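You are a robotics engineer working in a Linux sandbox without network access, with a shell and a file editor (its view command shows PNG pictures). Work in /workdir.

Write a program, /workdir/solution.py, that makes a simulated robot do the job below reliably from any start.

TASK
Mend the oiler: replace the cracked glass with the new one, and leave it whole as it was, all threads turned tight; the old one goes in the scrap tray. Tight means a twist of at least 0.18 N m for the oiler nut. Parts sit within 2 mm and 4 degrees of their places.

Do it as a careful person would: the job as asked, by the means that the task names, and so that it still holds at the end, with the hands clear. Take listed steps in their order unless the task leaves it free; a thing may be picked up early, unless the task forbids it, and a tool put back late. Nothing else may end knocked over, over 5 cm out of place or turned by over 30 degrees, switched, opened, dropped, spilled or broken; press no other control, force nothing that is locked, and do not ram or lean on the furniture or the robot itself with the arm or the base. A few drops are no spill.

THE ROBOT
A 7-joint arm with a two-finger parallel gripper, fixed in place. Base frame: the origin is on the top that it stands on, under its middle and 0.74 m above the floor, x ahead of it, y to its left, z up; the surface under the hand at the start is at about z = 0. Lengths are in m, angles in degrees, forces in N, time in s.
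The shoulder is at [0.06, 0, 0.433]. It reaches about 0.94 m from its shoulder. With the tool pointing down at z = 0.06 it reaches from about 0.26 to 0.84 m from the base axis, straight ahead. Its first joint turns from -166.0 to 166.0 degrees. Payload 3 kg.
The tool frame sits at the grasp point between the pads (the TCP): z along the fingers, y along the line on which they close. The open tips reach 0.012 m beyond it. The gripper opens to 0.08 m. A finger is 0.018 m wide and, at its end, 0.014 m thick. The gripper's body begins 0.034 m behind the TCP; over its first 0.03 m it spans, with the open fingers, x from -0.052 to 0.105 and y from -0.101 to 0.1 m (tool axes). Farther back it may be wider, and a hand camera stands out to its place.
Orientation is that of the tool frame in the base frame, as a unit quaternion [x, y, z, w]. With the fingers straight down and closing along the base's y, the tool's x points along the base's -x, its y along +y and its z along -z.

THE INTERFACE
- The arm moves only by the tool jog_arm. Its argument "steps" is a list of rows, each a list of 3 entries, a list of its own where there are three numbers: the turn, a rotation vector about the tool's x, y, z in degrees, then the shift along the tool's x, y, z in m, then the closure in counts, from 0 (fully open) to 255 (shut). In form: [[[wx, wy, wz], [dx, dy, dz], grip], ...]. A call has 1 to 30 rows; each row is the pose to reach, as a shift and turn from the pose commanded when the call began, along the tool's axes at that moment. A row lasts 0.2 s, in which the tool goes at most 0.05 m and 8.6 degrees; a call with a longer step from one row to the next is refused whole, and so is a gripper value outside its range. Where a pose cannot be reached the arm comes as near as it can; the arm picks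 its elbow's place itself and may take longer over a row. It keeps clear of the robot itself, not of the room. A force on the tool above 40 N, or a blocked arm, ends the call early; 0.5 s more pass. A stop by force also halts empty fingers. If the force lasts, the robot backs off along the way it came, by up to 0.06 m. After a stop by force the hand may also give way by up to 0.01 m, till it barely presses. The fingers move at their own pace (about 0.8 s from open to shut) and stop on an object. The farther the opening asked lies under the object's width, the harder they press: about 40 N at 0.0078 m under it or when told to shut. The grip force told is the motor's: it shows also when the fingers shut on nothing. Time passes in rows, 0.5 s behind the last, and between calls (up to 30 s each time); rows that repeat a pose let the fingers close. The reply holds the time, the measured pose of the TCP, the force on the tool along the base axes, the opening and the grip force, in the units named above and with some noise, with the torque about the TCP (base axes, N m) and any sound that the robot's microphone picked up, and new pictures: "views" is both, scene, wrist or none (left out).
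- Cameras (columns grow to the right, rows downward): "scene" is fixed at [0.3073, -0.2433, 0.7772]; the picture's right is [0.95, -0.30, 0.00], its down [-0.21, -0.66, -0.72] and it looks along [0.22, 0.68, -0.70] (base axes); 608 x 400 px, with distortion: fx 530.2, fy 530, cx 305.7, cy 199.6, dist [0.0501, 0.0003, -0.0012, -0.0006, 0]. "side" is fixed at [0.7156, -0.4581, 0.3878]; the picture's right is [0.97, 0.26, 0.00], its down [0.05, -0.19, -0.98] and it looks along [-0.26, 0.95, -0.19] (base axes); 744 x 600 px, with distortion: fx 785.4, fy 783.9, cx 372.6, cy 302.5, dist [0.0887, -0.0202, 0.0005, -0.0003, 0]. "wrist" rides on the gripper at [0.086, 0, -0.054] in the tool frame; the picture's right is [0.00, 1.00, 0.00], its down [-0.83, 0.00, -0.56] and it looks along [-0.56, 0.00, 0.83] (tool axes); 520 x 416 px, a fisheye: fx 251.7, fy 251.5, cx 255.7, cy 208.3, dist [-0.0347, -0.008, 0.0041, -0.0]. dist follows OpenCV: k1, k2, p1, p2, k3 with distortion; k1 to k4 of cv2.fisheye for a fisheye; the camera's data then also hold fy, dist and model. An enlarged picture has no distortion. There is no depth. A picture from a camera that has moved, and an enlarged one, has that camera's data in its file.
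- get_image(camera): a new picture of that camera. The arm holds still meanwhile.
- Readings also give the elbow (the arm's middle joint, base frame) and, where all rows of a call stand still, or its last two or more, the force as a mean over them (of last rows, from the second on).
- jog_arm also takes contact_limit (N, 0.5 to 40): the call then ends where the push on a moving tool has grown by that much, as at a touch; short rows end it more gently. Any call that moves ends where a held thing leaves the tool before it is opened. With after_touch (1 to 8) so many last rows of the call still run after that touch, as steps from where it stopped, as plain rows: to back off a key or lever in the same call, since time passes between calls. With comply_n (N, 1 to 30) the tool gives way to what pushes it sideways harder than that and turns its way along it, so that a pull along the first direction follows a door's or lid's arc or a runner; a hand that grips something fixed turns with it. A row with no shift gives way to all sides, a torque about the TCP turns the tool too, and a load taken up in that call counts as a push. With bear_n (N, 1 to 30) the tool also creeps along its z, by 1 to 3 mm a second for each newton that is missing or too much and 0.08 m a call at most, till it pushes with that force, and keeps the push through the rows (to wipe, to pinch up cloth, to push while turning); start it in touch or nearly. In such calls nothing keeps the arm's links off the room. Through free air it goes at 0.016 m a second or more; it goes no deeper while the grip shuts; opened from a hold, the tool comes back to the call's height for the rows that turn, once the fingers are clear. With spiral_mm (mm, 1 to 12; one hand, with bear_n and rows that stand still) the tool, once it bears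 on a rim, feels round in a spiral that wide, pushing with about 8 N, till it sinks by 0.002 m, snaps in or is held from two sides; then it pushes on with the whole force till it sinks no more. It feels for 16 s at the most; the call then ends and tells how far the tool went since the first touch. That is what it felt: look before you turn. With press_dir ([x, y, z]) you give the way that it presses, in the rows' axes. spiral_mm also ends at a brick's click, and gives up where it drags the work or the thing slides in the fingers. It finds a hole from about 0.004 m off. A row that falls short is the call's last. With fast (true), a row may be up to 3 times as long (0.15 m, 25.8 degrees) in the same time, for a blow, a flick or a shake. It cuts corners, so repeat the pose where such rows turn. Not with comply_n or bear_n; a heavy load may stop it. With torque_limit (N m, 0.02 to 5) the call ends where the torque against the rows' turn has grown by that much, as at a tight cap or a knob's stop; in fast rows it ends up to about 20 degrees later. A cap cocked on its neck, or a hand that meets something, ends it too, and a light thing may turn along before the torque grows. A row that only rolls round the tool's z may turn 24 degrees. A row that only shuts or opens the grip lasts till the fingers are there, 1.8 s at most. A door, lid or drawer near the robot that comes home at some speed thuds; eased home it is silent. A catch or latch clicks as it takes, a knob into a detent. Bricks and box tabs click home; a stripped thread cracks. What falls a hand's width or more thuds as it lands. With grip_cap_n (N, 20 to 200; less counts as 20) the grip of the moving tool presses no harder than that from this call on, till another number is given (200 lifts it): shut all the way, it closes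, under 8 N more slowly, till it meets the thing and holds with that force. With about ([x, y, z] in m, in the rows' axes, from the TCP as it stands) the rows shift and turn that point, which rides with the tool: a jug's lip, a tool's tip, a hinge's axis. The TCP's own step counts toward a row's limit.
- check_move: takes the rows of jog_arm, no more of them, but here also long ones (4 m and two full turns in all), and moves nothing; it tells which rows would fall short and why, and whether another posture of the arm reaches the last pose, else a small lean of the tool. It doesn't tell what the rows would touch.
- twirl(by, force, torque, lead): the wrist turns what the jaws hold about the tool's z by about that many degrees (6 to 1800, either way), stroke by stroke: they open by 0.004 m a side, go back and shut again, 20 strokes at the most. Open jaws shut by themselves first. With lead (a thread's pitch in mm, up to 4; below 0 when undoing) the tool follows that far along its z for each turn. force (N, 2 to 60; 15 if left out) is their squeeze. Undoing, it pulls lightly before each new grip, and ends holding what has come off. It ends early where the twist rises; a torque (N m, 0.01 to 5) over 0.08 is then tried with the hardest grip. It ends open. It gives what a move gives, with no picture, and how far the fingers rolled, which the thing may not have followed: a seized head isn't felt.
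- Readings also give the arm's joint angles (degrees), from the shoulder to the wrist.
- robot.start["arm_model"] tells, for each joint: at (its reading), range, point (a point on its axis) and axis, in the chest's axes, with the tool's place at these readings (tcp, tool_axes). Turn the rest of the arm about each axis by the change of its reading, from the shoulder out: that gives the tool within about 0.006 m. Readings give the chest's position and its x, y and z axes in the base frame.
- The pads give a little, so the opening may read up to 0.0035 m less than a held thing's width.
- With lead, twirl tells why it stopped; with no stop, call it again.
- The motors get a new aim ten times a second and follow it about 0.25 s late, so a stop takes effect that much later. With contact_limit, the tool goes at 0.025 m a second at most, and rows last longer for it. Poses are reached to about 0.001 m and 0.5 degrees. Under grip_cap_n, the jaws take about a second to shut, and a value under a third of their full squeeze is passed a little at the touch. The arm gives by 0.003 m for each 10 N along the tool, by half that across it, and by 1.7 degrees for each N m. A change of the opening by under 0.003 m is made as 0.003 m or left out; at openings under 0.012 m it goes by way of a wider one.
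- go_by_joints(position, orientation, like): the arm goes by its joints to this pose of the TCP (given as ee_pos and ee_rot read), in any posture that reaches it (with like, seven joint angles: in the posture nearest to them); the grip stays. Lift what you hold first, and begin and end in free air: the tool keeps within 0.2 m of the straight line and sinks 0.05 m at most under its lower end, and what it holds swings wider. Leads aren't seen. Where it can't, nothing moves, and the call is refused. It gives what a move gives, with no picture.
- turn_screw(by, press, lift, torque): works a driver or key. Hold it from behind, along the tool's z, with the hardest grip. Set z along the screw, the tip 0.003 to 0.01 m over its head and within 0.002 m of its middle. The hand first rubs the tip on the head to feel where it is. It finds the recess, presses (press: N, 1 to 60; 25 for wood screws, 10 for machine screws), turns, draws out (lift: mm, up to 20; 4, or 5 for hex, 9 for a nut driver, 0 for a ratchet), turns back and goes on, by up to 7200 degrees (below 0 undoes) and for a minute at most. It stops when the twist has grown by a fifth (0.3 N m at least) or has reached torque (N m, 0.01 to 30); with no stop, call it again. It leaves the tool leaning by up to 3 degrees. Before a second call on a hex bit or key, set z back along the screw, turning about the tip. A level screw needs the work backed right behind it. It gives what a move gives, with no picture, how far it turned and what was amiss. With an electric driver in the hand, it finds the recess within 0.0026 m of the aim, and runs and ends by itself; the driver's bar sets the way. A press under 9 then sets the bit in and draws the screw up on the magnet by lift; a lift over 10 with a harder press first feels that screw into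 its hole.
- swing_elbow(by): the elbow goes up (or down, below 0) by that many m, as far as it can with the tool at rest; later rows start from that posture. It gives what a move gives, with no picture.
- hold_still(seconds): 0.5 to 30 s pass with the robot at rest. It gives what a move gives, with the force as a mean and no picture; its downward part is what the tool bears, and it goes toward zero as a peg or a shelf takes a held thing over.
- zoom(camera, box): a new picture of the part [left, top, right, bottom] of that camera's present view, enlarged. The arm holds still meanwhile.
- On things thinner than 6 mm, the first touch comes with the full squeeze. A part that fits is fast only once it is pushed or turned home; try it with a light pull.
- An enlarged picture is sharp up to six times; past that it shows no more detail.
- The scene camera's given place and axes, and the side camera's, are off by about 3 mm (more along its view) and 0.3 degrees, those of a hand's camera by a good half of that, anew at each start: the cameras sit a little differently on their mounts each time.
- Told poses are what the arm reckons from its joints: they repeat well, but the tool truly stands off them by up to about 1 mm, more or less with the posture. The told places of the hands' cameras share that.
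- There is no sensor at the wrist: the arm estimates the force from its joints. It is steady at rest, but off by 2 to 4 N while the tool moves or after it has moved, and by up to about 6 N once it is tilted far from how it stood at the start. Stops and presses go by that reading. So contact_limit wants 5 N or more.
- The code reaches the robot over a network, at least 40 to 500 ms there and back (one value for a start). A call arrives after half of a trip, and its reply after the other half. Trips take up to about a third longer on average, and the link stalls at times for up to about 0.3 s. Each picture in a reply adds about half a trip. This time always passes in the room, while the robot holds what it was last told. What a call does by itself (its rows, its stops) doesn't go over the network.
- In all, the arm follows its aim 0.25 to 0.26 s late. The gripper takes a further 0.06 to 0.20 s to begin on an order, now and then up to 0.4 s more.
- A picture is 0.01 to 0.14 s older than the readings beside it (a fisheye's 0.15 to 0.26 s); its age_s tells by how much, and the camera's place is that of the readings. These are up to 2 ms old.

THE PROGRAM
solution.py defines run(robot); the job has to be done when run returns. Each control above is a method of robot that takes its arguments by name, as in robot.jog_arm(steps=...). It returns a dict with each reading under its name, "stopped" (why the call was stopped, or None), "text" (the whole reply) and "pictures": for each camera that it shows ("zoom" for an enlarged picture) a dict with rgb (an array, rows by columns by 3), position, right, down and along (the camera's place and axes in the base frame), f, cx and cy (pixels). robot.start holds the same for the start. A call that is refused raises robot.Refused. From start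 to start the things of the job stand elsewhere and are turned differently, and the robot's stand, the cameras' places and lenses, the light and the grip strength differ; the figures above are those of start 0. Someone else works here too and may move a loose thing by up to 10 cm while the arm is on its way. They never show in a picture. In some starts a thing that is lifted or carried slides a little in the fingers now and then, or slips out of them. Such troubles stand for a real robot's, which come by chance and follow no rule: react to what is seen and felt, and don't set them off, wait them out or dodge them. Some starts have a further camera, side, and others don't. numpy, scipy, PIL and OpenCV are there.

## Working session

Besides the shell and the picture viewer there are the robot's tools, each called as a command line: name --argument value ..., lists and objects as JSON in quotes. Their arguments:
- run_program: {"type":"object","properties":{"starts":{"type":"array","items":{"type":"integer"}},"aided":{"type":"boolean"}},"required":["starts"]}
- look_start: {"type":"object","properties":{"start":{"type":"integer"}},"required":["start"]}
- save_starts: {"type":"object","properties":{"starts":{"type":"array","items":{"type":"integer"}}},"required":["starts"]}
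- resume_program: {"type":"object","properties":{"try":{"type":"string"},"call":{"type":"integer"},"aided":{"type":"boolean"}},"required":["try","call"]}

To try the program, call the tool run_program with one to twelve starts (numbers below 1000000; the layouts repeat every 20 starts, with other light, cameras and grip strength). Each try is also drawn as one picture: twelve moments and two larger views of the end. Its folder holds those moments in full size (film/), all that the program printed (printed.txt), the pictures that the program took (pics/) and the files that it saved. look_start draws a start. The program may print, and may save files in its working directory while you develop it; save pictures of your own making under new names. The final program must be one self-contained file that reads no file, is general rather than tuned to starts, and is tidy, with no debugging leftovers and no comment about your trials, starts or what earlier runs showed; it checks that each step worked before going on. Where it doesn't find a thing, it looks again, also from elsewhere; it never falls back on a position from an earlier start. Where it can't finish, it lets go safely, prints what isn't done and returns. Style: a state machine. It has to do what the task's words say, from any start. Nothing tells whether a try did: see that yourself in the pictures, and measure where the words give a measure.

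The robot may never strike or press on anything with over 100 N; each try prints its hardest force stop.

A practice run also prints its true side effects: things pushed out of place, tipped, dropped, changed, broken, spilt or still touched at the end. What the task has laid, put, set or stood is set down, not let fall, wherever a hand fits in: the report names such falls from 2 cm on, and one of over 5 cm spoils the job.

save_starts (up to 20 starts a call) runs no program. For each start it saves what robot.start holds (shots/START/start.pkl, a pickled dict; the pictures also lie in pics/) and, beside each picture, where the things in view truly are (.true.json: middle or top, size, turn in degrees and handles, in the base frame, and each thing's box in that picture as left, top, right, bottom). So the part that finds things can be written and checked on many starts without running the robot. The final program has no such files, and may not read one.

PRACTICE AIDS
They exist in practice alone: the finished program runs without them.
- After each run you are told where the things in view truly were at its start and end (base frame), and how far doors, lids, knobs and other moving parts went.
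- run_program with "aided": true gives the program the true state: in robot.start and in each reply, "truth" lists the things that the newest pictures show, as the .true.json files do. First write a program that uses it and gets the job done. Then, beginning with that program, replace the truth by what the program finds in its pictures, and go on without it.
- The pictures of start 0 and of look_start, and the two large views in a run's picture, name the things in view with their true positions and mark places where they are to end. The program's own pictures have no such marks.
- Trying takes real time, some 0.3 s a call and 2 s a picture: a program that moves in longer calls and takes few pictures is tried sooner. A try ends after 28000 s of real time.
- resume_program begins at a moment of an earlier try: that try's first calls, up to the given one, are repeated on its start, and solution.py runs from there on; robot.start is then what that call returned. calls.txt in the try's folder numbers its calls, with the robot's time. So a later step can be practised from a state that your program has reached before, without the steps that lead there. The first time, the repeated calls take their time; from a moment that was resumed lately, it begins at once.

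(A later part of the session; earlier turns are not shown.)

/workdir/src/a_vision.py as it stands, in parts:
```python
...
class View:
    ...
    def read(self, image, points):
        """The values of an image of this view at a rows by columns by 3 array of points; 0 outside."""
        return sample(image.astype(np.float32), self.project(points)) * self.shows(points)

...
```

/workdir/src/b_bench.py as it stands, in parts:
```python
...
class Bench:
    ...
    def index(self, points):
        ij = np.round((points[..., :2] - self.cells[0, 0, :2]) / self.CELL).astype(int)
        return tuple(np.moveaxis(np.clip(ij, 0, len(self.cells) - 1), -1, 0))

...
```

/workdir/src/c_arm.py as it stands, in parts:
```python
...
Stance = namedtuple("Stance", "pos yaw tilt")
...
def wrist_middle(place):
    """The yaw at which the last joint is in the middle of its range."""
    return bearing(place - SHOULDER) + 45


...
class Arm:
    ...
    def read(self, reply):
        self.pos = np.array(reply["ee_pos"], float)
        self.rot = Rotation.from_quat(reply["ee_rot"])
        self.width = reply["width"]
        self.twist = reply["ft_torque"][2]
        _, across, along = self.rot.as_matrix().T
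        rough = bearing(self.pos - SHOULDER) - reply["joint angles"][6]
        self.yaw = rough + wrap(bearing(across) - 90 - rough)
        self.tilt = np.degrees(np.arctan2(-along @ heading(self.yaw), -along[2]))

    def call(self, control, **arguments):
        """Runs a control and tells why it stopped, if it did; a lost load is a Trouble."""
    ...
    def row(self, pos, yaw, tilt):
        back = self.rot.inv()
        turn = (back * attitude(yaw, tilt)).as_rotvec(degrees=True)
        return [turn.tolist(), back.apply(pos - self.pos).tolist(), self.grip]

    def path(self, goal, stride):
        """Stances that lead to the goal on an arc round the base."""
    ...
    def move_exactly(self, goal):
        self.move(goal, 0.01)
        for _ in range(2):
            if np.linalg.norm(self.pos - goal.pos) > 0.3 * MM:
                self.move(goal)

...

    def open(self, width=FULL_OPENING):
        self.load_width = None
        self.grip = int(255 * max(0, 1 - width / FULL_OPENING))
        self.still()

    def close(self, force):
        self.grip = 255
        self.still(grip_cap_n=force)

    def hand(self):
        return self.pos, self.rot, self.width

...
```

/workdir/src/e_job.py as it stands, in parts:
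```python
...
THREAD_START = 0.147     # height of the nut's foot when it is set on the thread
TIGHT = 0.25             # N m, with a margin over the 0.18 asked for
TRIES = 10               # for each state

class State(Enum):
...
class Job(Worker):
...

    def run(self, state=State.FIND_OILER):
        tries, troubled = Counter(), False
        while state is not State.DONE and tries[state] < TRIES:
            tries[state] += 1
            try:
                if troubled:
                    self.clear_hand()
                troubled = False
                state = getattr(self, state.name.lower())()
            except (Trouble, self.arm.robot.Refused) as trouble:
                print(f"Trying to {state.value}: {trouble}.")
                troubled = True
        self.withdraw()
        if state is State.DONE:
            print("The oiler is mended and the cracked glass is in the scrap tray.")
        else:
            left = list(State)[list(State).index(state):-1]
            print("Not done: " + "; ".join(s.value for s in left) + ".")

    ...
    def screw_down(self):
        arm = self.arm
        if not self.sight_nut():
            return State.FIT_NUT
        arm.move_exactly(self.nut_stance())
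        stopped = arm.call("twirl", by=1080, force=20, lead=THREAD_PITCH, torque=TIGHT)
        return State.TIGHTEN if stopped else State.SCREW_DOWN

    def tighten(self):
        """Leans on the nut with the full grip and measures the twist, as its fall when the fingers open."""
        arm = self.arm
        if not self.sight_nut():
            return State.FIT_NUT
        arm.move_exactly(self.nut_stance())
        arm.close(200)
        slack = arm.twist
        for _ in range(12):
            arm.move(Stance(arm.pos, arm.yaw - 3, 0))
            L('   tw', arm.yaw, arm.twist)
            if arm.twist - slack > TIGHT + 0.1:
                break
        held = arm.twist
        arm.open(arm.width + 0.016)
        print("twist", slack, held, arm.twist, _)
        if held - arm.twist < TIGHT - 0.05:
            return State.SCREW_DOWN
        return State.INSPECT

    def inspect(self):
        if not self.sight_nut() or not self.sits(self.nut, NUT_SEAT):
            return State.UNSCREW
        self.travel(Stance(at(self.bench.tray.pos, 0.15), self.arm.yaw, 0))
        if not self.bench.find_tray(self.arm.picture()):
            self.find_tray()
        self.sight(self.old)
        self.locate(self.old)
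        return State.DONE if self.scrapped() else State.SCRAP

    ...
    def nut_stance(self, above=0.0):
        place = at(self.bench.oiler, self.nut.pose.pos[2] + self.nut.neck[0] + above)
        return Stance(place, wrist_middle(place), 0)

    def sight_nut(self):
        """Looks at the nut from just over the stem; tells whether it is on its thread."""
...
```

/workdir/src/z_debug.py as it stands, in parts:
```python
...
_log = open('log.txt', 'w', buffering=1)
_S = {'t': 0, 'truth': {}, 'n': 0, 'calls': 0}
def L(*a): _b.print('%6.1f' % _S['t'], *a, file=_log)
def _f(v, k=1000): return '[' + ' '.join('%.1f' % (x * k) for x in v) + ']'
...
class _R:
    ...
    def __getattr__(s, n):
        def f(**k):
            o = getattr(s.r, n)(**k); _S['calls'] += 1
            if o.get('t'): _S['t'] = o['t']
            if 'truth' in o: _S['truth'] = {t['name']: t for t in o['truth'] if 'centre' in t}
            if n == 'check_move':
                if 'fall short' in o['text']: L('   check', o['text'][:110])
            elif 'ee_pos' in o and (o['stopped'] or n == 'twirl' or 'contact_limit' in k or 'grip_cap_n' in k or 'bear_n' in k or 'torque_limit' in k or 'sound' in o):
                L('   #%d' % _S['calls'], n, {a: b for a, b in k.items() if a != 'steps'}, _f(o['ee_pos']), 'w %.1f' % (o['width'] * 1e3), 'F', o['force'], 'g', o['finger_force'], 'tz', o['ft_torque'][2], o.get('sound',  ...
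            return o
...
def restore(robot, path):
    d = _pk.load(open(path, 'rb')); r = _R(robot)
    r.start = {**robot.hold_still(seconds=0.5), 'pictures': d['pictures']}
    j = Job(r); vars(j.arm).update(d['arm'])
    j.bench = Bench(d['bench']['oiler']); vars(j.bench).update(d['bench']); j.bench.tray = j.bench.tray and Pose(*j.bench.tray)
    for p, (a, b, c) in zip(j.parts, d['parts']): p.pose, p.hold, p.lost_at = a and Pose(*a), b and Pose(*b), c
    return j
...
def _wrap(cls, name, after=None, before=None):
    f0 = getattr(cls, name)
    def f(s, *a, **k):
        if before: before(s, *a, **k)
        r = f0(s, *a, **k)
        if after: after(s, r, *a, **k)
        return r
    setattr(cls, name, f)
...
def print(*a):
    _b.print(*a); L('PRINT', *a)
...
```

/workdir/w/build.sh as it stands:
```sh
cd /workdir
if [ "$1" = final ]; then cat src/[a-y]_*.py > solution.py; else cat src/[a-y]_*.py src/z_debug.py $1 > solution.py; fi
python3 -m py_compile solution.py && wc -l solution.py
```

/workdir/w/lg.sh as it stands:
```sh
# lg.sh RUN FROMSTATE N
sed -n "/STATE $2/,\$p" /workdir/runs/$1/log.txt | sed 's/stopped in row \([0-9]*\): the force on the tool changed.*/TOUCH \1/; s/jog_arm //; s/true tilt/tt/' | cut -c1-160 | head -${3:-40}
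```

View /workdir/runs/028_start7/film.png

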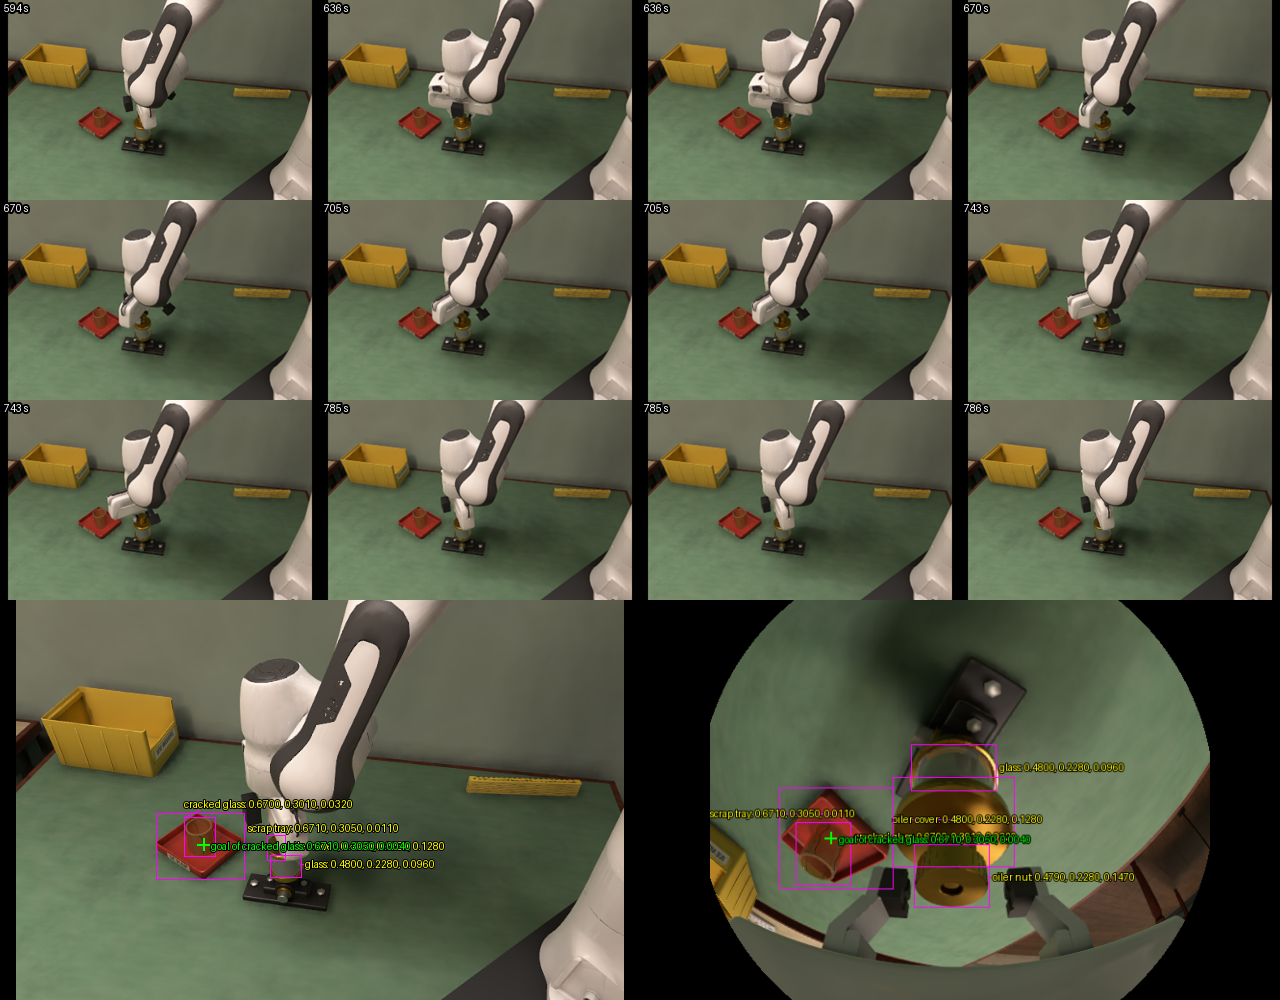

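```bash
cd /workdir && cat > w/x1.py <<'E'

def run(robot):
    j = restore(robot, '/workdir/runs/022_start7/state222.pkl'); arm = j.arm
    print(arm.pos, arm.yaw, arm.tilt, robot.hold_still(seconds=0.5)['joint angles']); arm.grip = 114
    g = j.nut_stance(); print(g)
    P = arm.path(g, 0.01); print(len(P))
    r = robot.jog_arm(steps=[arm.row(*s) for s in P]); print(r['text'])
    print(robot.hold_still(seconds=0.5)['text'][:300])
E
sh w/build.sh w/x1.py
```

```text
1378 solution.py
```

resume_program --try "028_start7" --call 416 --aided true

```text
start 7: the program ran to its end; ended at 788 s after 4 calls; force stops 0; side effects: none; picture: runs/029_start7/film.png
truly, at the start (base frame, m): glass middle [0.538, 0.36, 0.028], turned -76.0 degrees; oiler cover middle [0.479, 0.228, 0.128], turned -135.0 degrees; oiler nut middle [0.479, 0.228, 0.147], turned -135.0 degrees; cracked glass middle [0.479, 0.228, 0.096], turned -135.0 degrees; scrap tray top [0.671, 0.305, 0.004], turned -162.0 degrees
truly, at the end (base frame, m): glass middle [0.48, 0.228, 0.096], turned -76.0 degrees; oiler cover middle [0.48, 0.228, 0.128], turned -166.0 degrees; oiler nut middle [0.479, 0.228, 0.147], turned -46.0 degrees; cracked glass middle [0.67, 0.301, 0.032], turned -135.0 degrees; scrap tray top [0.671, 0.305, 0.004], turned -162.0 degrees; scrap tray middle [0.671, 0.305, 0.011], turned -162.0 degrees
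[0.4791 0.2269 0.1539] -26.9335797193805 -0.026672755584187302 [41.8, 21.3, -11.3, 140.6, 12.5, 19.0, 46.3]
Stance(pos=array([0.47903031, 0.22707323, 0.15381743]), yaw=np.float64(73.45333856028157), tilt=0)
14
t: 787.3
ee_pos: [0.4791, 0.2361, 0.1541]
ee_rot: [-0.604, 0.797, 0.001, 0.004]
force: [-0.4, -0.8, 1.4]
ft_torque: [0.23, 0.06, -0.01]
width: 0.0439
finger_force: 0.1
joint angles: [18.9, 21.5, 8.9, 140.1, -9.7, 18.5, -38.0]
elbow: [0.2372, 0.0741, 0.6971]
joints allow a turn about the tool's z of: [210.0, -210.0]
chest position: [0.0002, 0.0001, 0.4332]
chest axes: [[1.0, 0.0, 0.0], [0.0, 1.0, 0.0], [0.0, 0.0, 1.0]]
t: 788.4
ee_pos: [0.4791, 0.2361, 0.1541]
ee_rot: [-0.603, 0.798, 0.001, 0.004]
force: [-0.6, -0.9, 1.3]
mean force: [-0.58, -0.91, 1.33]
ft_torque: [0.25, 0.06, 0.01]
width: 0.0439
finger_force: 0.0
joint angles: [18.9, 21.5, 8.8, 140.1, -9.6, 18.5, -37.8]
elbow: [0.2372, 0.0741, 0.6971]
chest posi
```

```bash
cd /workdir && python3 - <<'E'
s=open('src/e_job.py').read()
i=s.index('    def tighten(self):'); j=s.index('    def inspect(self):')
s=s[:i]+'''    def tighten(self):
        """Turns the nut on slowly with the full grip; it is tight if the twist stops the hand."""
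        arm = self.arm
        if not self.sight_nut():
            return State.FIT_NUT
        arm.move_exactly(self.nut_stance())
        arm.close(200)
        rows = [[[0, 0, turn], [0, 0, 0], arm.grip] for turn in range(1, 31)]
        stopped = arm.call("jog_arm", steps=rows, torque_limit=TWIST_TIGHT)
        arm.open(arm.width + 0.016)
        return State.INSPECT if "torque" in stopped else State.SCREW_DOWN

'''+s[j:]
s=s.replace('''TIGHT = 0.25             # N m, with a margin over the 0.18 asked for
''','''TWIST_HOME = 0.2         # N m at which screwing down ends
TWIST_TIGHT = 0.28       # N m at which tightening ends, with a margin over the 0.18 asked for
''').replace('torque=TIGHT)','torque=TWIST_HOME)')
open('src/e_job.py','w').write(s)
E
cat >> src/z_debug.py <<'E'
_wrap(Job, 'sight_nut', lambda s, r: L('  nut yaw', _S['truth'].get('oiler nut', {}).get('yaw')))
E
sh w/build.sh
```

```text
1364 solution.py
```

run_program --starts '[22,23,26,28,29,30]' --aided true

```text
start 22: the program ran to its end; ended at 683 s after 260 calls; force stops 0; side effects: none; picture: runs/030_start22/film.png
truly, at the start (base frame, m): glass middle [0.727, 0.185, 0.028], turned 72.0 degrees; oiler cover middle [0.55, 0.178, 0.128], turned 0.0 degrees; oiler nut middle [0.55, 0.178, 0.147], turned 0.0 degrees; cracked glass middle [0.55, 0.178, 0.096], turned 0.0 degrees; scrap tray top [0.302, 0.209, 0.004], turned 28.0 degrees; parts bin middle [0.07, 0.528, 0.063], turned 88.0 degrees
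truly, at the end (base frame, m): glass middle [0.55, 0.178, 0.096], turned 72.0 degrees; oiler cover middle [0.55, 0.179, 0.128], turned 41.0 degrees; oiler nut middle [0.55, 0.178, 0.147], turned -161.0 degrees; cracked glass middle [0.31, 0.21, 0.032], turned 60.0 degrees; scrap tray top [0.302, 0.209, 0.004], turned 28.0 degrees; scrap tray middle [0.302, 0.209, 0.011], turned 28.0 degrees
The oiler is mended and the cracked glass is in the scrap tray.

start 23: the program ran to its end; ended at 686 s after 244 calls; force stops 0; side effects: none; picture: runs/030_start23/film.png
truly, at the start (base frame, m): glass middle [0.42, 0.271, 0.028], turned 115.0 degrees; oiler cover middle [0.5, 0.178, 0.128], turned 0.0 degrees; oiler nut middle [0.5, 0.178, 0.147], turned 0.0 degrees; cracked glass middle [0.5, 0.178, 0.096], turned 0.0 degrees; scrap tray top [0.345, 0.088, 0.004], turned -15.0 degrees
truly, at the end (base frame, m): glass middle [0.5, 0.178, 0.096], turned 115.0 degrees; oiler cover middle [0.501, 0.178, 0.128], turned 0.0 degrees; oiler nut middle [0.5, 0.178, 0.147], turned 22.0 degrees; cracked glass middle [0.354, 0.082, 0.032], turned 0.0 degrees; scrap tray top [0.345, 0.088, 0.004], turned -15.0 degrees; scrap tray middle [0.345, 0.088, 0.011], turned -15.0 degrees
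The oiler is mended and the cracked glass is in the scrap tray.

start 26: the program ran to its end; ended at 527 s after 492 calls; force stops 0; side effects: none; picture: runs/030_start26/film.png
truly, at the start (base frame, m): glass middle [0.302, 0.504, 0.028], turned 34.0 degrees; oiler cover middle [0.157, 0.479, 0.128], turned 45.0 degrees; oiler nut middle [0.157, 0.479, 0.147], turned 45.0 degrees; cracked glass middle [0.157, 0.479, 0.096], turned 45.0 degrees; scrap tray top [0.104, 0.305, 0.004], turned 40.0 degrees
truly, at the end (base frame, m): glass middle [0.157, 0.48, 0.096], turned 34.0 degrees; oiler cover middle [0.157, 0.48, 0.128], turned 44.0 degrees; oiler nut middle [0.058, 0.492, 0.008], turned 122.0 degrees; cracked glass middle [0.105, 0.312, 0.032], turned 15.0 degrees; scrap tray top [0.104, 0.305, 0.004], turned 40.0 degrees; scrap tray middle [0.104, 0.305, 0.011], turned 40.0 degrees
Trying to set the nut on its thread: there is no room for the hand at the nut.
Trying to set the nut on its thread: there is no room for the hand at the nut.
Trying to set the nut on its thread: there is no room for the hand at the nut.
Trying to set the nut on its thread: there is no room for the hand at the nut.
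Trying to set the nut on its thread: there is no room for the hand at the nut.
Trying to set the nut on its thread: there is no room for the hand at the nut.
Trying to set the nut on its thread: there is no room for the hand at the nut.
Trying to set the nut on its thread: there is no room for the hand at the nut.
Trying to set the nut on its thread: there is no room for the hand at the nut.
Trying to set the nut on its thread: there is no room for the hand at the nut.
Not done: set the nut on its thread; screw the nut down; turn the nut tight; check the work.

start 28: the program ran to its end; ended at 620 s after 247 calls; force stops 0; side effects: none; picture: runs/030_start28/film.png
truly, at the start (base frame, m): glass middle [0.264, 0.389, 0.028], turned -93.0 degrees; oiler cover middle [0.409, 0.369, 0.128], turned -135.0 degrees; oiler nut middle [0.409, 0.369, 0.147], turned -135.0 degrees; cracked glass middle [0.409, 0.369, 0.096], turned -135.0 degrees; scrap tray top [0.51, 0.533, 0.004], turned -137.0 degrees
truly, at the end (base frame, m): glass middle [0.409, 0.369, 0.096], turned -93.0 degrees; oiler cover middle [0.408, 0.37, 0.128], turned -153.0 degrees; oiler nut middle [0.409, 0.369, 0.147], turned 103.0 degrees; cracked glass middle [0.512, 0.529, 0.032], turned -135.0 degrees; scrap tray top [0.51, 0.533, 0.004], turned -137.0 degrees; scrap tray middle [0.51, 0.533, 0.011], turned -137.0 degrees
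The oiler is mended and the cracked glass is in the scrap tray.

start 29: the program ran to its end; ended at 681 s after 247 calls; force stops 0; side effects: none; picture: runs/030_start29/film.png
truly, at the start (base frame, m): glass middle [0.239, 0.239, 0.028], turned -33.0 degrees; oiler cover middle [0.409, 0.298, 0.128], turned -135.0 degrees; oiler nut middle [0.409, 0.298, 0.147], turned -135.0 degrees; cracked glass middle [0.409, 0.298, 0.096], turned -135.0 degrees; scrap tray top [0.613, 0.337, 0.004], turned -98.0 degrees
truly, at the end (base frame, m): glass middle [0.409, 0.298, 0.096], turned -34.0 degrees; oiler cover middle [0.409, 0.299, 0.128], turned -165.0 degrees; oiler nut middle [0.409, 0.298, 0.147], turned 123.0 degrees; cracked glass middle [0.608, 0.334, 0.032], turned -150.0 degrees; scrap tray top [0.613, 0.337, 0.004], turned -98.0 degrees; scrap tray middle [0.613, 0.337, 0.011], turned -98.0 degrees
The oiler is mended and the cracked glass is in the scrap tray.

start 30: the program ran to its end; ended at 662 s after 258 calls; force stops 0; side effects: none; picture: runs/030_start30/film.png
truly, at the start (base frame, m): glass middle [0.189, 0.335, 0.028], turned -76.0 degrees; oiler cover middle [0.197, 0.44, 0.128], turned -135.0 degrees; oiler nut middle [0.197, 0.44, 0.147], turned -135.0 degrees; cracked glass middle [0.197, 0.44, 0.096], turned -135.0 degrees; scrap tray top [0.41, 0.447, 0.004], turned -125.0 degrees
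truly, at the end (base frame, m): glass middle [0.197, 0.44, 0.096], turned -76.0 degrees; oiler cover middle [0.197, 0.44, 0.128], turned -98.0 degrees; oiler nut middle [0.197, 0.44, 0.147], turned 107.0 degrees; cracked glass middle [0.417, 0.443, 0.032], turned 89.0 degrees; scrap tray top [0.41, 0.447, 0.004], turned -125.0 degrees; scrap tray middle [0.41, 0.447, 0.011], turned -125.0 degrees
The oiler is mended and the cracked glass is in the scrap tray.
```

```bash
cd /workdir && sh w/lg.sh 030_start26 PARK_NUT 14 | cut -c1-170; echo ...; sh w/lg.sh 030_start26 FIT_NUT 14 | cut -c1-170; for s in 22 23 28 29 30; do echo == $s; grep -A12 'STATE TIGHTEN' runs/030_start$s/log.txt | grep -E 'nut yaw|grip_cap|torque_limit' | cut -c1-150; done
```

```text
 253.2 STATE PARK_NUT #58 cpu 10
 253.2   stance [57.2 578.5 14.5] yaw 179 (43) tilt 0
 261.8   v016 tray False [105.8 308.0 4.0]
 267.2    #66 {'contact_limit': 6} [57.3 578.6 16.3] w 27.2 F [-0.7, -0.7, 0.5] g 43.1 tz 0.16  TOUCH 12
 271.2   v017 settle nut score 0.80 ev 123 [56.9 578.4 0.2] lean 0.0 y 0.98/0.00 ERR [-1.1 -0.6 0.2] tt 0
 271.2 STATE PARK_NUT #70 cpu 11
 271.2 STATE PARK_COVER #70 cpu 11
 271.2   stance [156.2 479.5 139.0] yaw 179 (55) tilt 0
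 278.9   v018 settle cover score 0.84 ev 292 [156.1 479.3 116.9] lean 0.0 y 0.90/0.14 ERR [-0.9 0.3 -0.1] tt 0
 285.2    #81 {'contact_limit': 6} [156.2 479.8 139.0] w 42.3 F [0.0, -1.1, 0.6] g 0.0 tz 0.11  
 287.1    #82 {'grip_cap_n': 30} [156.3 479.9 139.0] w 21.0 F [0.0, -0.9, 0.6] g 28.9 tz 0.11  
 287.1  picked cover [-0.2 0.0 22.1]
 287.1   stance [255.3 380.5 22.1] yaw 179 (71) tilt 0
 293.5   v019 tray False [105.8 308.0 4.0]
...
 439.5 STATE FIT_NUT #179 cpu 21
 439.5   stance [57.0 578.4 14.7] yaw 180 (44) tilt -0
 448.1   v033 settle nut score 0.41 ev 28 [53.3 573.8 -0.0] lean 0.0 y 0.00/0.00 ERR [-4.7 81.8 -0.0] tt 0
 448.1  find nut [56.9 578.4 8.2]
 454.9   v034 tray True [104.1 309.2 4.0]
 456.5   v035 settle nut score 0.59 ev 74 [57.5 491.0 -0.0] lean 0.0 y 0.95/0.00 ERR [-0.5 -1.0 -0.0] tt 0
 456.5    check would fall short: row 9, 10, 11 (row 9: joint 3, 7 at its end (1 is at the shoulder); short by 0.013 m and 126
 456.5    check would fall short: row 9, 10, 11 (row 9: joint 3, 7 at its end (1 is at the shoulder); short by 0.013 m and 126
 456.5    check would fall short: row 9, 10, 11 (row 9: joint 3, 7 at its end (1 is at the shoulder); short by 0.014 m and 124
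 456.5    check would fall short: row 9, 10, 11 (row 9: joint 3, 7 at its end (1 is at the shoulder); short by 0.014 m and 124
 456.5    check would fall short: row 9, 10, 11 (row 9: joint 3, 7 at its end (1 is at the shoulder); short by 0.013 m and 124
 456.5    check would fall short: row 9, 10, 11 (row 9: joint 3, 7 at its end (1 is at the shoulder); short by 0.013 m and 124
 456.5    check would fall short: row 9, 10, 11 (row 9: joint 3, 7 at its end (1 is at the shoulder); short by 0.01 m and 97.0
 456.5    check would fall short: row 9, 10, 11 (row 9: joint 3, 7 at its end (1 is at the shoulder); short by 0.01 m and 97.0
== 22
 655.3   nut yaw -160.0
 661.8    #244 jog_arm {'grip_cap_n': 200} [549.9 176.7 152.2] w 26.7 F [2.0, -1.4, 1.0] g 36.5 tz -0.16  
 663.0    #245 jog_arm {'torque_limit': 0.28} [549.9 176.7 152.2] w 26.7 F [1.4, -0.3, 0.0] g 37.2 tz -0.17  stopped in row 3: the torque grew by the 
 669.1   nut yaw -161.0
== 23
 658.3   nut yaw 22.0
 664.2    #228 jog_arm {'grip_cap_n': 200} [499.9 178.3 153.9] w 26.8 F [1.8, -0.7, 1.8] g 31.7 tz 0.0  
 665.4    #229 jog_arm {'torque_limit': 0.28} [499.9 178.3 153.9] w 26.8 F [-0.3, 0.0, 2.2] g 31.9 tz -0.08  stopped in row 2: the torque grew by the 
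 671.3   nut yaw 22.0
== 28
 597.1   nut yaw 103.0
 601.6    #231 jog_arm {'grip_cap_n': 200} [408.8 369.9 154.3] w 26.8 F [-0.8, -0.5, 1.3] g 34.0 tz 0.05  
 603.4    #232 jog_arm {'torque_limit': 0.28} [408.8 369.5 154.4] w 26.8 F [-0.5, 0.9, 0.4] g 34.3 tz -0.02  stopped in row 5: the torque grew by the 
 608.4   nut yaw 103.0
== 29
 651.8   nut yaw 124.0
 657.9    #231 jog_arm {'grip_cap_n': 200} [408.4 299.5 154.2] w 27.0 F [-0.4, 1.0, -0.6] g 40.0 tz 0.05  
 660.4    #232 jog_arm {'torque_limit': 0.28} [408.4 299.3 154.2] w 26.6 F [1.4, -0.7, -0.6] g 40.0 tz -0.04  stopped in row 9: the torque grew by the
 666.7   nut yaw 123.0
== 30
 631.2   nut yaw 109.0
 636.1    #238 jog_arm {'grip_cap_n': 200} [196.9 440.2 153.3] w 26.9 F [-2.5, -2.6, 1.1] g 39.7 tz 0.06  
 637.9    #239 jog_arm {'torque_limit': 0.28} [196.9 440.2 153.3] w 26.9 F [-0.5, -1.4, 0.5] g 39.5 tz 0.1  stopped in row 4: the torque grew by the a
 643.4   nut yaw 107.0
```

View /workdir/runs/030_start26/film.png

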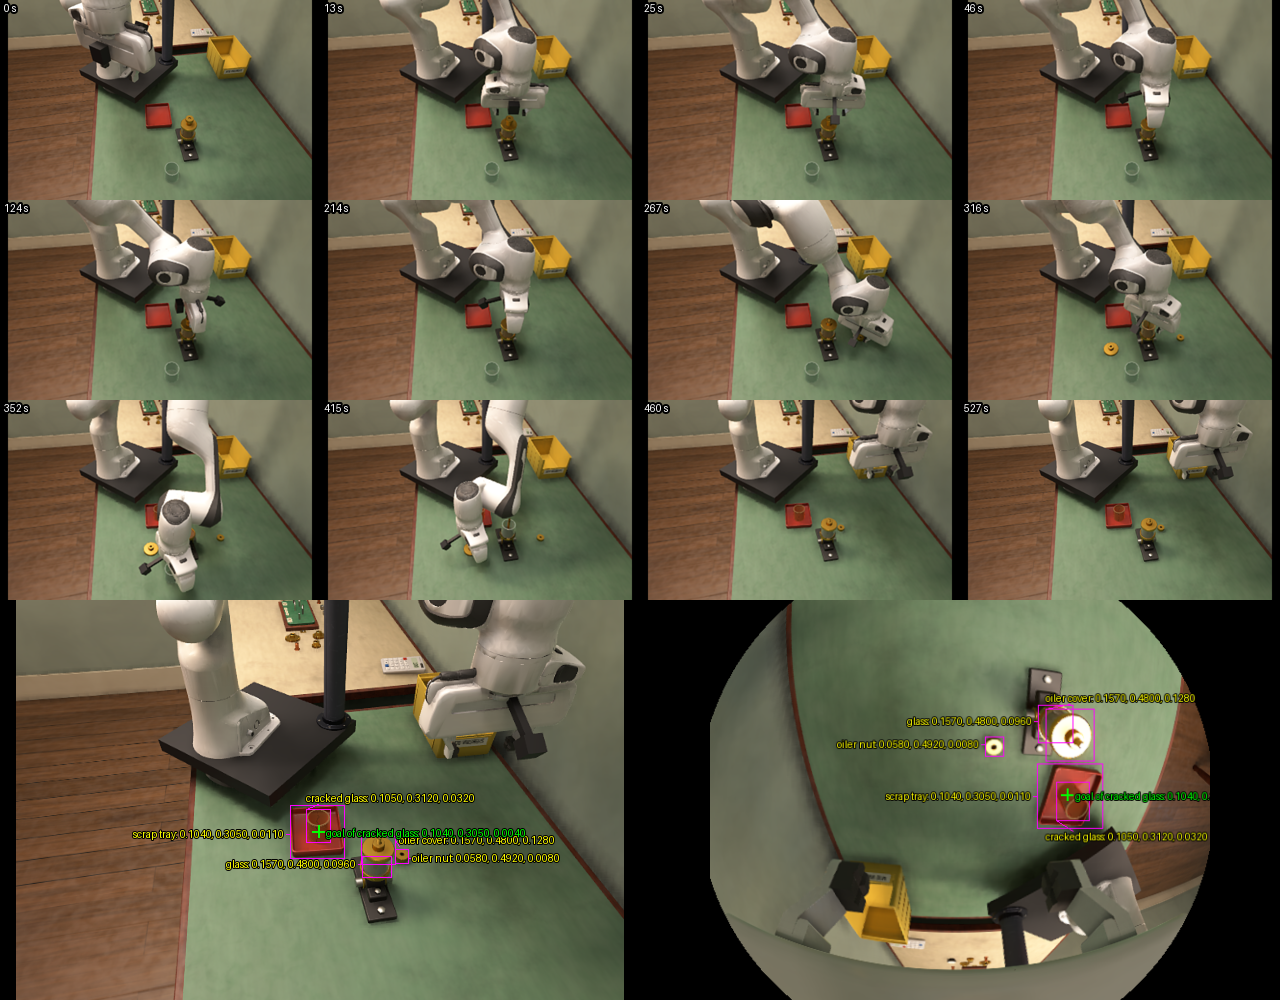

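```bash
cd /workdir && grep -c 'check would' runs/030_*/log.txt; sed -n '179,196p' runs/030_start26/calls.txt | tr '\n' ';'; grep 'check would' runs/030_start26/log.txt | cut -c26-140 | sort | uniq -c | sort -rn | head -20; cat > w/x1.py <<'E'

def run(robot):
    j = restore(robot, '/workdir/runs/030_start26/state179.pkl'); arm = j.arm
    r = robot.hold_still(seconds=0.5); print(arm.pos, arm.yaw, wrist_middle(arm.pos), arm.tilt, r['joint angles'], r['elbow'])
    print([(q['range']) for q in robot.start['arm_model']['joints']] if 'arm_model' in robot.start else robot.start.keys())
    print(robot.check_move(steps=[arm.row(*s) for s in arm.path(Stance(np.array([0.058,0.492,0.015]), 130, 0), 1.0)[::-3][::-1]])['text'])
E
sh w/build.sh w/x1.py
```

```text
runs/030_start22/log.txt:0
runs/030_start23/log.txt:0
runs/030_start26/log.txt:283
runs/030_start28/log.txt:0
runs/030_start29/log.txt:0
runs/030_start30/log.txt:0
179 439.7 s zoom;180 440.8 s check_move;181 442.1 s jog_arm;182 443.0 s jog_arm;183 444.8 s jog_arm;184 446.9 s jog_arm;185 448.1 s hold_still;186 448.2 s zoom;187 451.6 s jog_arm;188 453.7 s jog_arm;189 454.9 s hold_still;190 455.1 s get_image;191 456.5 s hold_still;192 456.7 s zoom;193 459.2 s check_move;194 459.3 s check_move;195 459.5 s check_move;196 459.7 s check_move;     34 l short: row 9, 10, 11 (row 9: joint 3, 7 at its end (1 is at the shoulder); short by 0.013 m and 124
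     20 l short: row 2 (row 2: the arm would meet the robot's body; short by 0.045 m and 9.0 degrees; another
     18 l short: row 9, 10, 11 (row 9: joint 3, 7 at its end (1 is at the shoulder); short by 0.01 m and 97.0
     15 l short: row 9, 10, 11 (row 9: joint 3, 7 at its end (1 is at the shoulder); short by 0.014 m and 124
     12 l short: row 8, 9, 10, 11 (row 8: the arm would meet the robot's body; short by 0.025 m and 18.0 degr
     11 l short: row 9, 10, 11 (row 9: joint 3, 7 at its end (1 is at the shoulder); short by 0.013 m and 126
     11 l short: row 3 (row 3: the arm would meet the robot's body; short by 0.043 m and 13.0 degrees; anothe
     11 l short: row 2 (row 2: the arm would meet the robot's body; short by 0.028 m and 5.0 degrees; another
     10 l short: row 7, 8, 9 (row 7: the arm would meet the robot's body; short by 0.008 m and 5.0 degrees; a
     10 l short: row 3 (row 3: the arm would meet the robot's body; short by 0.077 m and 20.0 degrees; anothe
     10 l short: row 2, 3 (row 2: the arm would meet the robot's body; short by 0.071 m and 14.0 degrees; ano
      9 l short: row 3 (row 3: the arm would meet the robot's body; short by 0.045 m and 14.0 degrees; anothe
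      8 l short: row 9, 10, 11 (row 9: joint 3, 7 at its end (1 is at the shoulder); short by 0.01 m and 94.0
      8 l short: row 8, 9, 10, 11 (row 8: the arm would meet the robot's body; short by 0.024 m and 17.0 degr
      8 l short: row 2, 3 (row 2: the arm would meet the robot's body; short by 0.006 m and 1.0 degrees; anot
      7 l short: row 2 (row 2: the arm would meet the robot's body; short by 0.01 m and 2.0 degrees; another 
      6 l short: row 3 (row 3: the arm would meet the robot's body; short by 0.068 m and 17.0 degrees; anothe
      6 l short: row 3 (row 3: the arm would meet the robot's body; short by 0.009 m and 3.0 degrees; another
      6 l short: row 2 (row 2: the arm would meet the robot's body; short by 0.147 m and 19.0 degrees; anothe
      6 l short: row 2 (row 2: the arm would meet the robot's body; short by 0.025 m and 7.0 degrees; another
1370 solution.py
```

resume_program --try "030_start26" --call 192 --aided true

```text
start 26: the program crashed; ended at 459 s after 2 calls; force stops 0; side effects: none; picture: runs/031_start26/film.png
truly, at the start (base frame, m): glass middle [0.302, 0.504, 0.028], turned 34.0 degrees; oiler cover middle [0.157, 0.479, 0.128], turned 45.0 degrees; oiler nut middle [0.157, 0.479, 0.147], turned 45.0 degrees; cracked glass middle [0.157, 0.479, 0.096], turned 45.0 degrees; scrap tray top [0.104, 0.305, 0.004], turned 40.0 degrees
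truly, at the end (base frame, m): glass middle [0.157, 0.48, 0.096], turned 34.0 degrees; oiler cover middle [0.157, 0.48, 0.128], turned 44.0 degrees; oiler nut middle [0.058, 0.492, 0.008], turned 122.0 degrees; cracked glass middle [0.105, 0.312, 0.032], turned 15.0 degrees; scrap tray top [0.104, 0.305, 0.004], turned 40.0 degrees; scrap tray middle [0.104, 0.305, 0.011], turned 40.0 degrees
[0.0566 0.578  0.33  ] 225.17792693729504 135.3370301098578 -0.06180317019553794 [-49.6, -15.6, 138.3, 118.8, 13.7, 50.2, -144.3] [0.0078, 0.1449, 0.7209]
Traceback (most recent call last):
  File "solution.py", line 1369, in run
    print([(q['range']) for q in robot.start['arm_model']['joints']] if 'arm_model' in robot.start else robot.start.keys())
                                 ~~~~~~~~~~~~~~~~~~~~~~~~^^^^^^^^^^
KeyError: 'joints'
```

```bash
cd /workdir && python3 - <<'E'
s=open('src/z_debug.py').read()
s=s.replace("""            if n == 'check_move':""","""            if 'joint angles' in o and n in ('jog_arm', 'twirl', 'go_by_joints', 'swing_elbow'):
                _J.write('#%d %s %s %s\\n' % (_S['calls'], n, _f(o['ee_pos']), o['joint angles']))
            if n == 'check_move':""").replace("_S = {","_J = open('joints.txt', 'w', buffering=1)\n_S = {")
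open('src/z_debug.py','w').write(s)
s=open('src/e_job.py').read()
i=s.index('    def tighten(self):'); j=s.index('    def inspect(self):')
s=s[:i]+'''    def tighten(self):
        """Turns the nut on with the full grip, degree by degree, until the mean twist is enough."""
        arm = self.arm
        if not self.sight_nut():
            return State.FIT_NUT
        arm.move_exactly(self.nut_stance())
        idle = np.mean([arm.roll(1) for _ in range(6)])
        arm.close(200)
        twists = [0, 0, 0]
        while len(twists) < 36 and np.mean(twists[-3:]) < TWIST_TIGHT:
            twists.append(arm.roll(1) - idle)
        arm.open(arm.width + 0.016)
        self.twist = np.mean(twists[-3:])
        return State.SCREW_DOWN if self.twist < TWIST_TIGHT else State.INSPECT

'''+s[j:]
s=s.replace("TWIST_TIGHT = 0.28 ","TWIST_TIGHT = 0.26 ")
s=s.replace('''print("The oiler is mended and the cracked glass is in the scrap tray.")''','''print(f"The oiler is mended, its nut took {self.twist:.2f} N m, and the old glass is in the tray.")''')
s=s.replace('''    def run(self, state=State.FIND_OILER):''','''    twist = 0.0

    def run(self, state=State.FIND_OILER):''')
open('src/e_job.py','w').write(s)
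s=open('src/c_arm.py').read()
s=s.replace('''        self.twist = reply["ft_torque"][2]
''','''        self.torque = np.array(reply["ft_torque"], float)
''')
s=s.replace('''    def open(self, width''','''    def roll(self, turn):
        """Turns the hand clockwise about its axis and tells the twist against that."""
        self.call("jog_arm", steps=[[[0, 0, turn], [0, 0, 0], self.grip]])
        return self.torque[2]

    def open(self, width''')
open('src/c_arm.py','w').write(s)
E
cat >> src/z_debug.py <<'E'
_wrap(Arm, 'roll', lambda s, r, t: _log.write('%d%s ' % (round(r * 100), '' if s.grip == 255 else 'o')))
E
sh w/build.sh
```

```text
1378 solution.py
```

run_program --starts '[26,31]' --aided true

```text
start 26: the program ran to its end; ended at 919 s after 335 calls; force stops 0; side effects: none; picture: runs/032_start26/film.png
truly, at the start (base frame, m): glass middle [0.302, 0.504, 0.028], turned 34.0 degrees; oiler cover middle [0.157, 0.479, 0.128], turned 45.0 degrees; oiler nut middle [0.157, 0.479, 0.147], turned 45.0 degrees; cracked glass middle [0.157, 0.479, 0.096], turned 45.0 degrees; scrap tray top [0.104, 0.305, 0.004], turned 40.0 degrees
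truly, at the end (base frame, m): glass middle [0.157, 0.48, 0.096], turned 34.0 degrees; oiler cover middle [0.157, 0.48, 0.128], turned 29.0 degrees; oiler nut middle [0.157, 0.479, 0.147], turned 83.0 degrees; cracked glass middle [0.106, 0.305, 0.032], turned 0.0 degrees; scrap tray top [0.104, 0.305, 0.004], turned 40.0 degrees; scrap tray middle [0.104, 0.305, 0.011], turned 40.0 degrees
Trying to put the cracked glass in the scrap tray: something is in the way of the cracked glass.
The oiler is mended, its nut took 0.26 N m, and the old glass is in the tray.

start 31: the program ran to its end; ended at 647 s after 268 calls; force stops 0; side effects: none; picture: runs/032_start31/film.png
truly, at the start (base frame, m): glass middle [0.339, 0.603, 0.028], turned 173.0 degrees; oiler cover middle [0.228, 0.55, 0.128], turned -90.0 degrees; oiler nut middle [0.228, 0.55, 0.147], turned -90.0 degrees; cracked glass middle [0.228, 0.55, 0.096], turned -90.0 degrees; scrap tray top [0.203, 0.752, 0.004], turned -69.0 degrees
truly, at the end (base frame, m): glass middle [0.228, 0.55, 0.096], turned 173.0 degrees; oiler cover middle [0.228, 0.551, 0.128], turned -90.0 degrees; oiler nut middle [0.228, 0.55, 0.147], turned 174.0 degrees; cracked glass middle [0.211, 0.743, 0.032], turned -90.0 degrees; scrap tray top [0.203, 0.752, 0.004], turned -69.0 degrees; scrap tray middle [0.203, 0.752, 0.011], turned -69.0 degrees
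The oiler is mended, its nut took 0.26 N m, and the old glass is in the tray.
```

```bash
cd /workdir && sh w/lg.sh 032_start26 SCRAP 50 | cut -c1-170; for s in 26 31; do grep -A8 'STATE TIGHTEN' runs/032_start$s/log.txt | cut -c1-200 | grep -v settle; done; awk '{j3=$8; gsub(/[],[]/,"",j3); if (j3>35||j3<-35) print}' runs/032_start26/joints.txt | cut -c1-100 | awk 'NR%3==1' | head -40
```

```text
 301.9 STATE SCRAP #92 cpu 13
 301.9   stance [156.2 479.4 121.0] yaw 179 (55) tilt 0
 310.4   v021 settle cracked glass score 0.69 ev 369 [156.0 479.5 68.0] lean 0.1 y 0.74/0.24 ERR [-0.9 0.4 -0.5] tt 0
 315.0    #101 {'contact_limit': 6} [156.4 479.1 120.5] w 70.0 F [-1.0, -0.9, 0.1] g 0.1 tz 0.17  
 316.9    #102 {'grip_cap_n': 25} [156.5 479.0 120.5] w 49.5 F [-1.0, -1.1, 0.2] g 25.4 tz 0.16  
 316.9  picked cracked glass [-0.5 -0.0 52.5]
 316.9    check would fall short: row 1 (row 1: the arm would meet the robot's body; short by 0.01 m and 0.0 degrees; no clear
 316.9    check would fall short: row 1 (row 1: the arm would meet the robot's body; short by 0.01 m and 1.0 degrees; no clear
 316.9    check would fall short: row 1 (row 1: the arm would meet the robot's body; short by 0.01 m and 1.0 degrees; no clear
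 316.9   stance [109.3 307.1 56.5] yaw 149 (23) tilt 0
 325.7   v022 tray True [105.5 303.6 4.0]
 330.7    #113 {'contact_limit': 6} [108.9 306.9 60.0] w 49.5 F [-0.7, -0.7, -0.5] g 26.2 tz 0.16  
 331.9   v023 hold cracked glass [0.1 -0.0 51.9] pitch 0.3 at [108.9 306.7 8.1] score 0.54 ERR [0.1 -1.3 -0.4] tt 0
 333.7    #116 {'contact_limit': 6} [108.9 306.9 60.0] w 49.5 F [-0.7, -0.7, -0.4] g 25.2 tz 0.16  
 334.9   v024 hold cracked glass [0.2 -0.0 51.8] pitch 0.3 at [109.0 306.6 8.2] score 0.54 ERR [0.1 -1.4 -0.3] tt 0
 336.7    #119 {'contact_limit': 6} [108.9 306.9 60.0] w 49.5 F [-0.8, -0.7, -0.4] g 25.1 tz 0.16  
 337.9   v025 hold cracked glass [0.3 -0.0 51.8] pitch 0.3 at [109.1 306.6 8.2] score 0.52 ERR [0.2 -1.4 -0.3] tt 0
 337.9 PRINT Trying to put the cracked glass in the scrap tray: something is in the way of the cracked glass.
 337.9   stance [140.8 623.7 51.8] yaw 148 (21) tilt 0
 348.3   v026 tray False [105.5 303.6 4.0]
 353.9    #129 {'contact_limit': 6} [141.0 624.1 51.8] w 49.5 F [-1.0, -1.2, -0.4] g 25.3 tz 0.12  TOUCH 13
 358.2   v027 settle cracked glass score 0.68 ev 397 [141.1 624.1 -0.3] lean 0.1 y 0.40/0.00 ERR [0.2 -0.9 -0.8] tt 0
 358.2 STATE SCRAP #133 cpu 17
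 358.2   stance [141.2 624.0 52.7] yaw 149 (21) tilt -0
 364.7   v028 settle cracked glass score 0.67 ev 386 [141.1 623.8 -0.4] lean 0.1 y 0.39/0.00 ERR [0.1 -1.2 -0.9] tt 0
 371.3    #144 {'contact_limit': 6} [141.2 622.7 52.6] w 69.5 F [-1.9, -1.0, -0.2] g 0.0 tz 0.14  
 373.1    #145 {'grip_cap_n': 25} [141.3 622.8 52.7] w 49.5 F [-1.8, -0.9, -0.1] g 25.9 tz 0.16  
 373.1  picked cracked glass [-0.5 -0.0 53.1]
 373.1    check would fall short: row 1 (row 1: the arm would meet the robot's body; short by 0.006 m and 0.0 degrees; no clea
 373.1   stance [105.9 303.2 57.1] yaw 134 (7) tilt -0
 383.8   v029 tray True [105.7 302.3 4.0]
 389.2    #154 {'contact_limit': 6} [106.2 303.2 57.2] w 49.5 F [-1.2, -1.1, -0.2] g 25.4 tz 0.2  TOUCH 12
 393.1   v030 settle cracked glass score 0.71 ev 437 [105.6 304.2 4.0] lean 0.1 y 0.66/0.08 ERR [-0.4 -0.8 -0.5] tt 0
 393.1 STATE SCRAP #158 cpu 19
 393.1 STATE FIT_GLASS #158 cpu 19
 393.1   stance [300.8 504.0 50.3] yaw 134 (24) tilt 0
 403.6   v031 settle new glass score 0.72 ev 448 [301.3 504.2 -0.4] lean 0.2 y 0.00/0.00 ERR [-0.6 0.1 -0.9] tt 0
 409.8    #169 {'contact_limit': 6} [301.5 504.0 52.8] w 69.5 F [-1.1, -1.0, 1.0] g 0.1 tz 0.12  
 411.7    #170 {'grip_cap_n': 25} [301.5 504.1 52.8] w 49.0 F [-0.9, -1.0, 1.2] g 25.4 tz 0.11  
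 411.7  picked new glass [-0.3 0.0 53.2]
 419.5   v032 hold new glass [0.2 0.0 53.1] pitch 0.4 at [156.4 478.9 164.6] score 0.58 ERR [-0.6 -0.3 0.1] tt 0
 426.8    #179 {'contact_limit': 6} [156.3 479.5 120.9] w 49.0 F [-1.5, -0.4, -0.9] g 25.3 tz 0.13  TOUCH 7
 428.0   v033 hold new glass [0.3 0.0 53.1] pitch 0.5 at [156.7 479.3 67.8] score 0.69 ERR [-0.3 -0.8 -0.7] tt 0
 433.0   v034 settle new glass score 0.73 ev 400 [156.3 479.5 67.5] lean 0.1 y 0.11/0.27 ERR [-0.7 -0.5 -1.0] tt 0
 433.0 STATE FIT_GLASS #185 cpu 21
 433.0 STATE FIT_COVER #185 cpu 21
 433.0   stance [256.0 380.6 22.1] yaw 133 (26) tilt -0
 442.3   v035 settle cover score 0.87 ev 329 [256.2 379.7 -0.2] lean 0.0 y 0.90/0.00 ERR [-0.8 -0.3 -0.2] tt 0
 448.6    #196 {'contact_limit': 6} [256.2 379.4 21.7] w 42.0 F [0.1, -0.9, 0.9] g 0.0 tz 0.25  
 450.9    #197 {'grip_cap_n': 30} [256.0 379.3 21.3] w 21.0 F [-0.5, -1.1, 0.7] g 25.8 tz 0.24  
 863.5 STATE TIGHTEN #284 cpu 28
 869.2   nut yaw 86.0
9o 8o 7o 13o 14o 8o  879.8    #299 jog_arm {'grip_cap_n': 200} [156.1 479.6 152.9] w 27.2 F [-1.6, -2.1, 0.9] g 42.6 tz 0.02  
34 20 15 28 2 28 17 30 4 19 11 12 9 9 6 17 31 33 31 36 42  899.5 STATE INSPECT #321 cpu 28
 904.5   nut yaw 83.0
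 911.5   v050 tray True [104.5 303.6 4.0]
 602.3 STATE TIGHTEN #223 cpu 23
 606.8   nut yaw 175.0
16o 10o 6o 13o 14o 9o  616.7    #238 jog_arm {'grip_cap_n': 200} [229.2 550.2 153.4] w 27.3 F [0.4, 1.8, 2.1] g 38.7 tz 0.08  
25 23 12 14 6 -12 -1 -1 -8 -2 12 20 25 40 47  630.6 STATE INSPECT #254 cpu 23
 635.2   nut yaw 174.0
 640.9   v041 tray True [205.8 750.3 4.0]
#20 jog_arm [155.3 478.3 185.0] [31.7, 24.1, 42.7, 137.8, -35.6, 28.5, -109.5]
#27 jog_arm [156.1 479.7 329.0] [13.2, -4.1, 65.3, 137.0, 5.6, 45.0, -139.3]
#38 twirl [156.0 479.9 158.9] [14.0, 43.1, 58.4, 133.4, -64.0, 39.7, -193.1]
#47 twirl [156.1 479.5 162.4] [12.7, 44.2, 60.2, 133.1, -64.0, 42.0, -192.1]
#50 jog_arm [156.6 479.3 186.8] [38.2, 21.7, 36.8, 138.1, -28.4, 27.0, -24.9]
#59 jog_arm [57.0 578.7 197.2] [47.5, 35.3, 43.0, 118.8, -38.2, 40.5, -63.7]
#72 jog_arm [156.3 479.6 196.1] [28.2, 23.5, 46.5, 137.7, -35.1, 30.2, -75.5]
#77 jog_arm [156.8 479.5 164.2] [32.6, 28.2, 40.6, 136.4, -41.4, 27.2, -71.4]
#80 jog_arm [155.5 479.6 139.9] [36.4, 31.6, 36.3, 134.8, -45.6, 25.8, -67.6]
#88 jog_arm [255.5 380.5 22.8] [42.1, 43.4, 9.4, 133.9, -65.9, 7.3, -48.9]
#96 jog_arm [155.8 480.0 197.1] [27.4, 23.9, 47.4, 137.4, -35.1, 31.0, -75.2]
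#107 jog_arm [156.6 478.4 220.8] [22.9, 20.3, 52.7, 138.3, -29.9, 32.9, -78.9]
#149 jog_arm [107.0 303.5 221.2] [34.4, -20.5, 59.1, 170.4, 43.4, 26.5, -81.9]
#334 jog_arm [105.5 302.2 149.8] [31.7, 10.7, 35.6, 166.8, -51.8, 7.7, -5.1]
```

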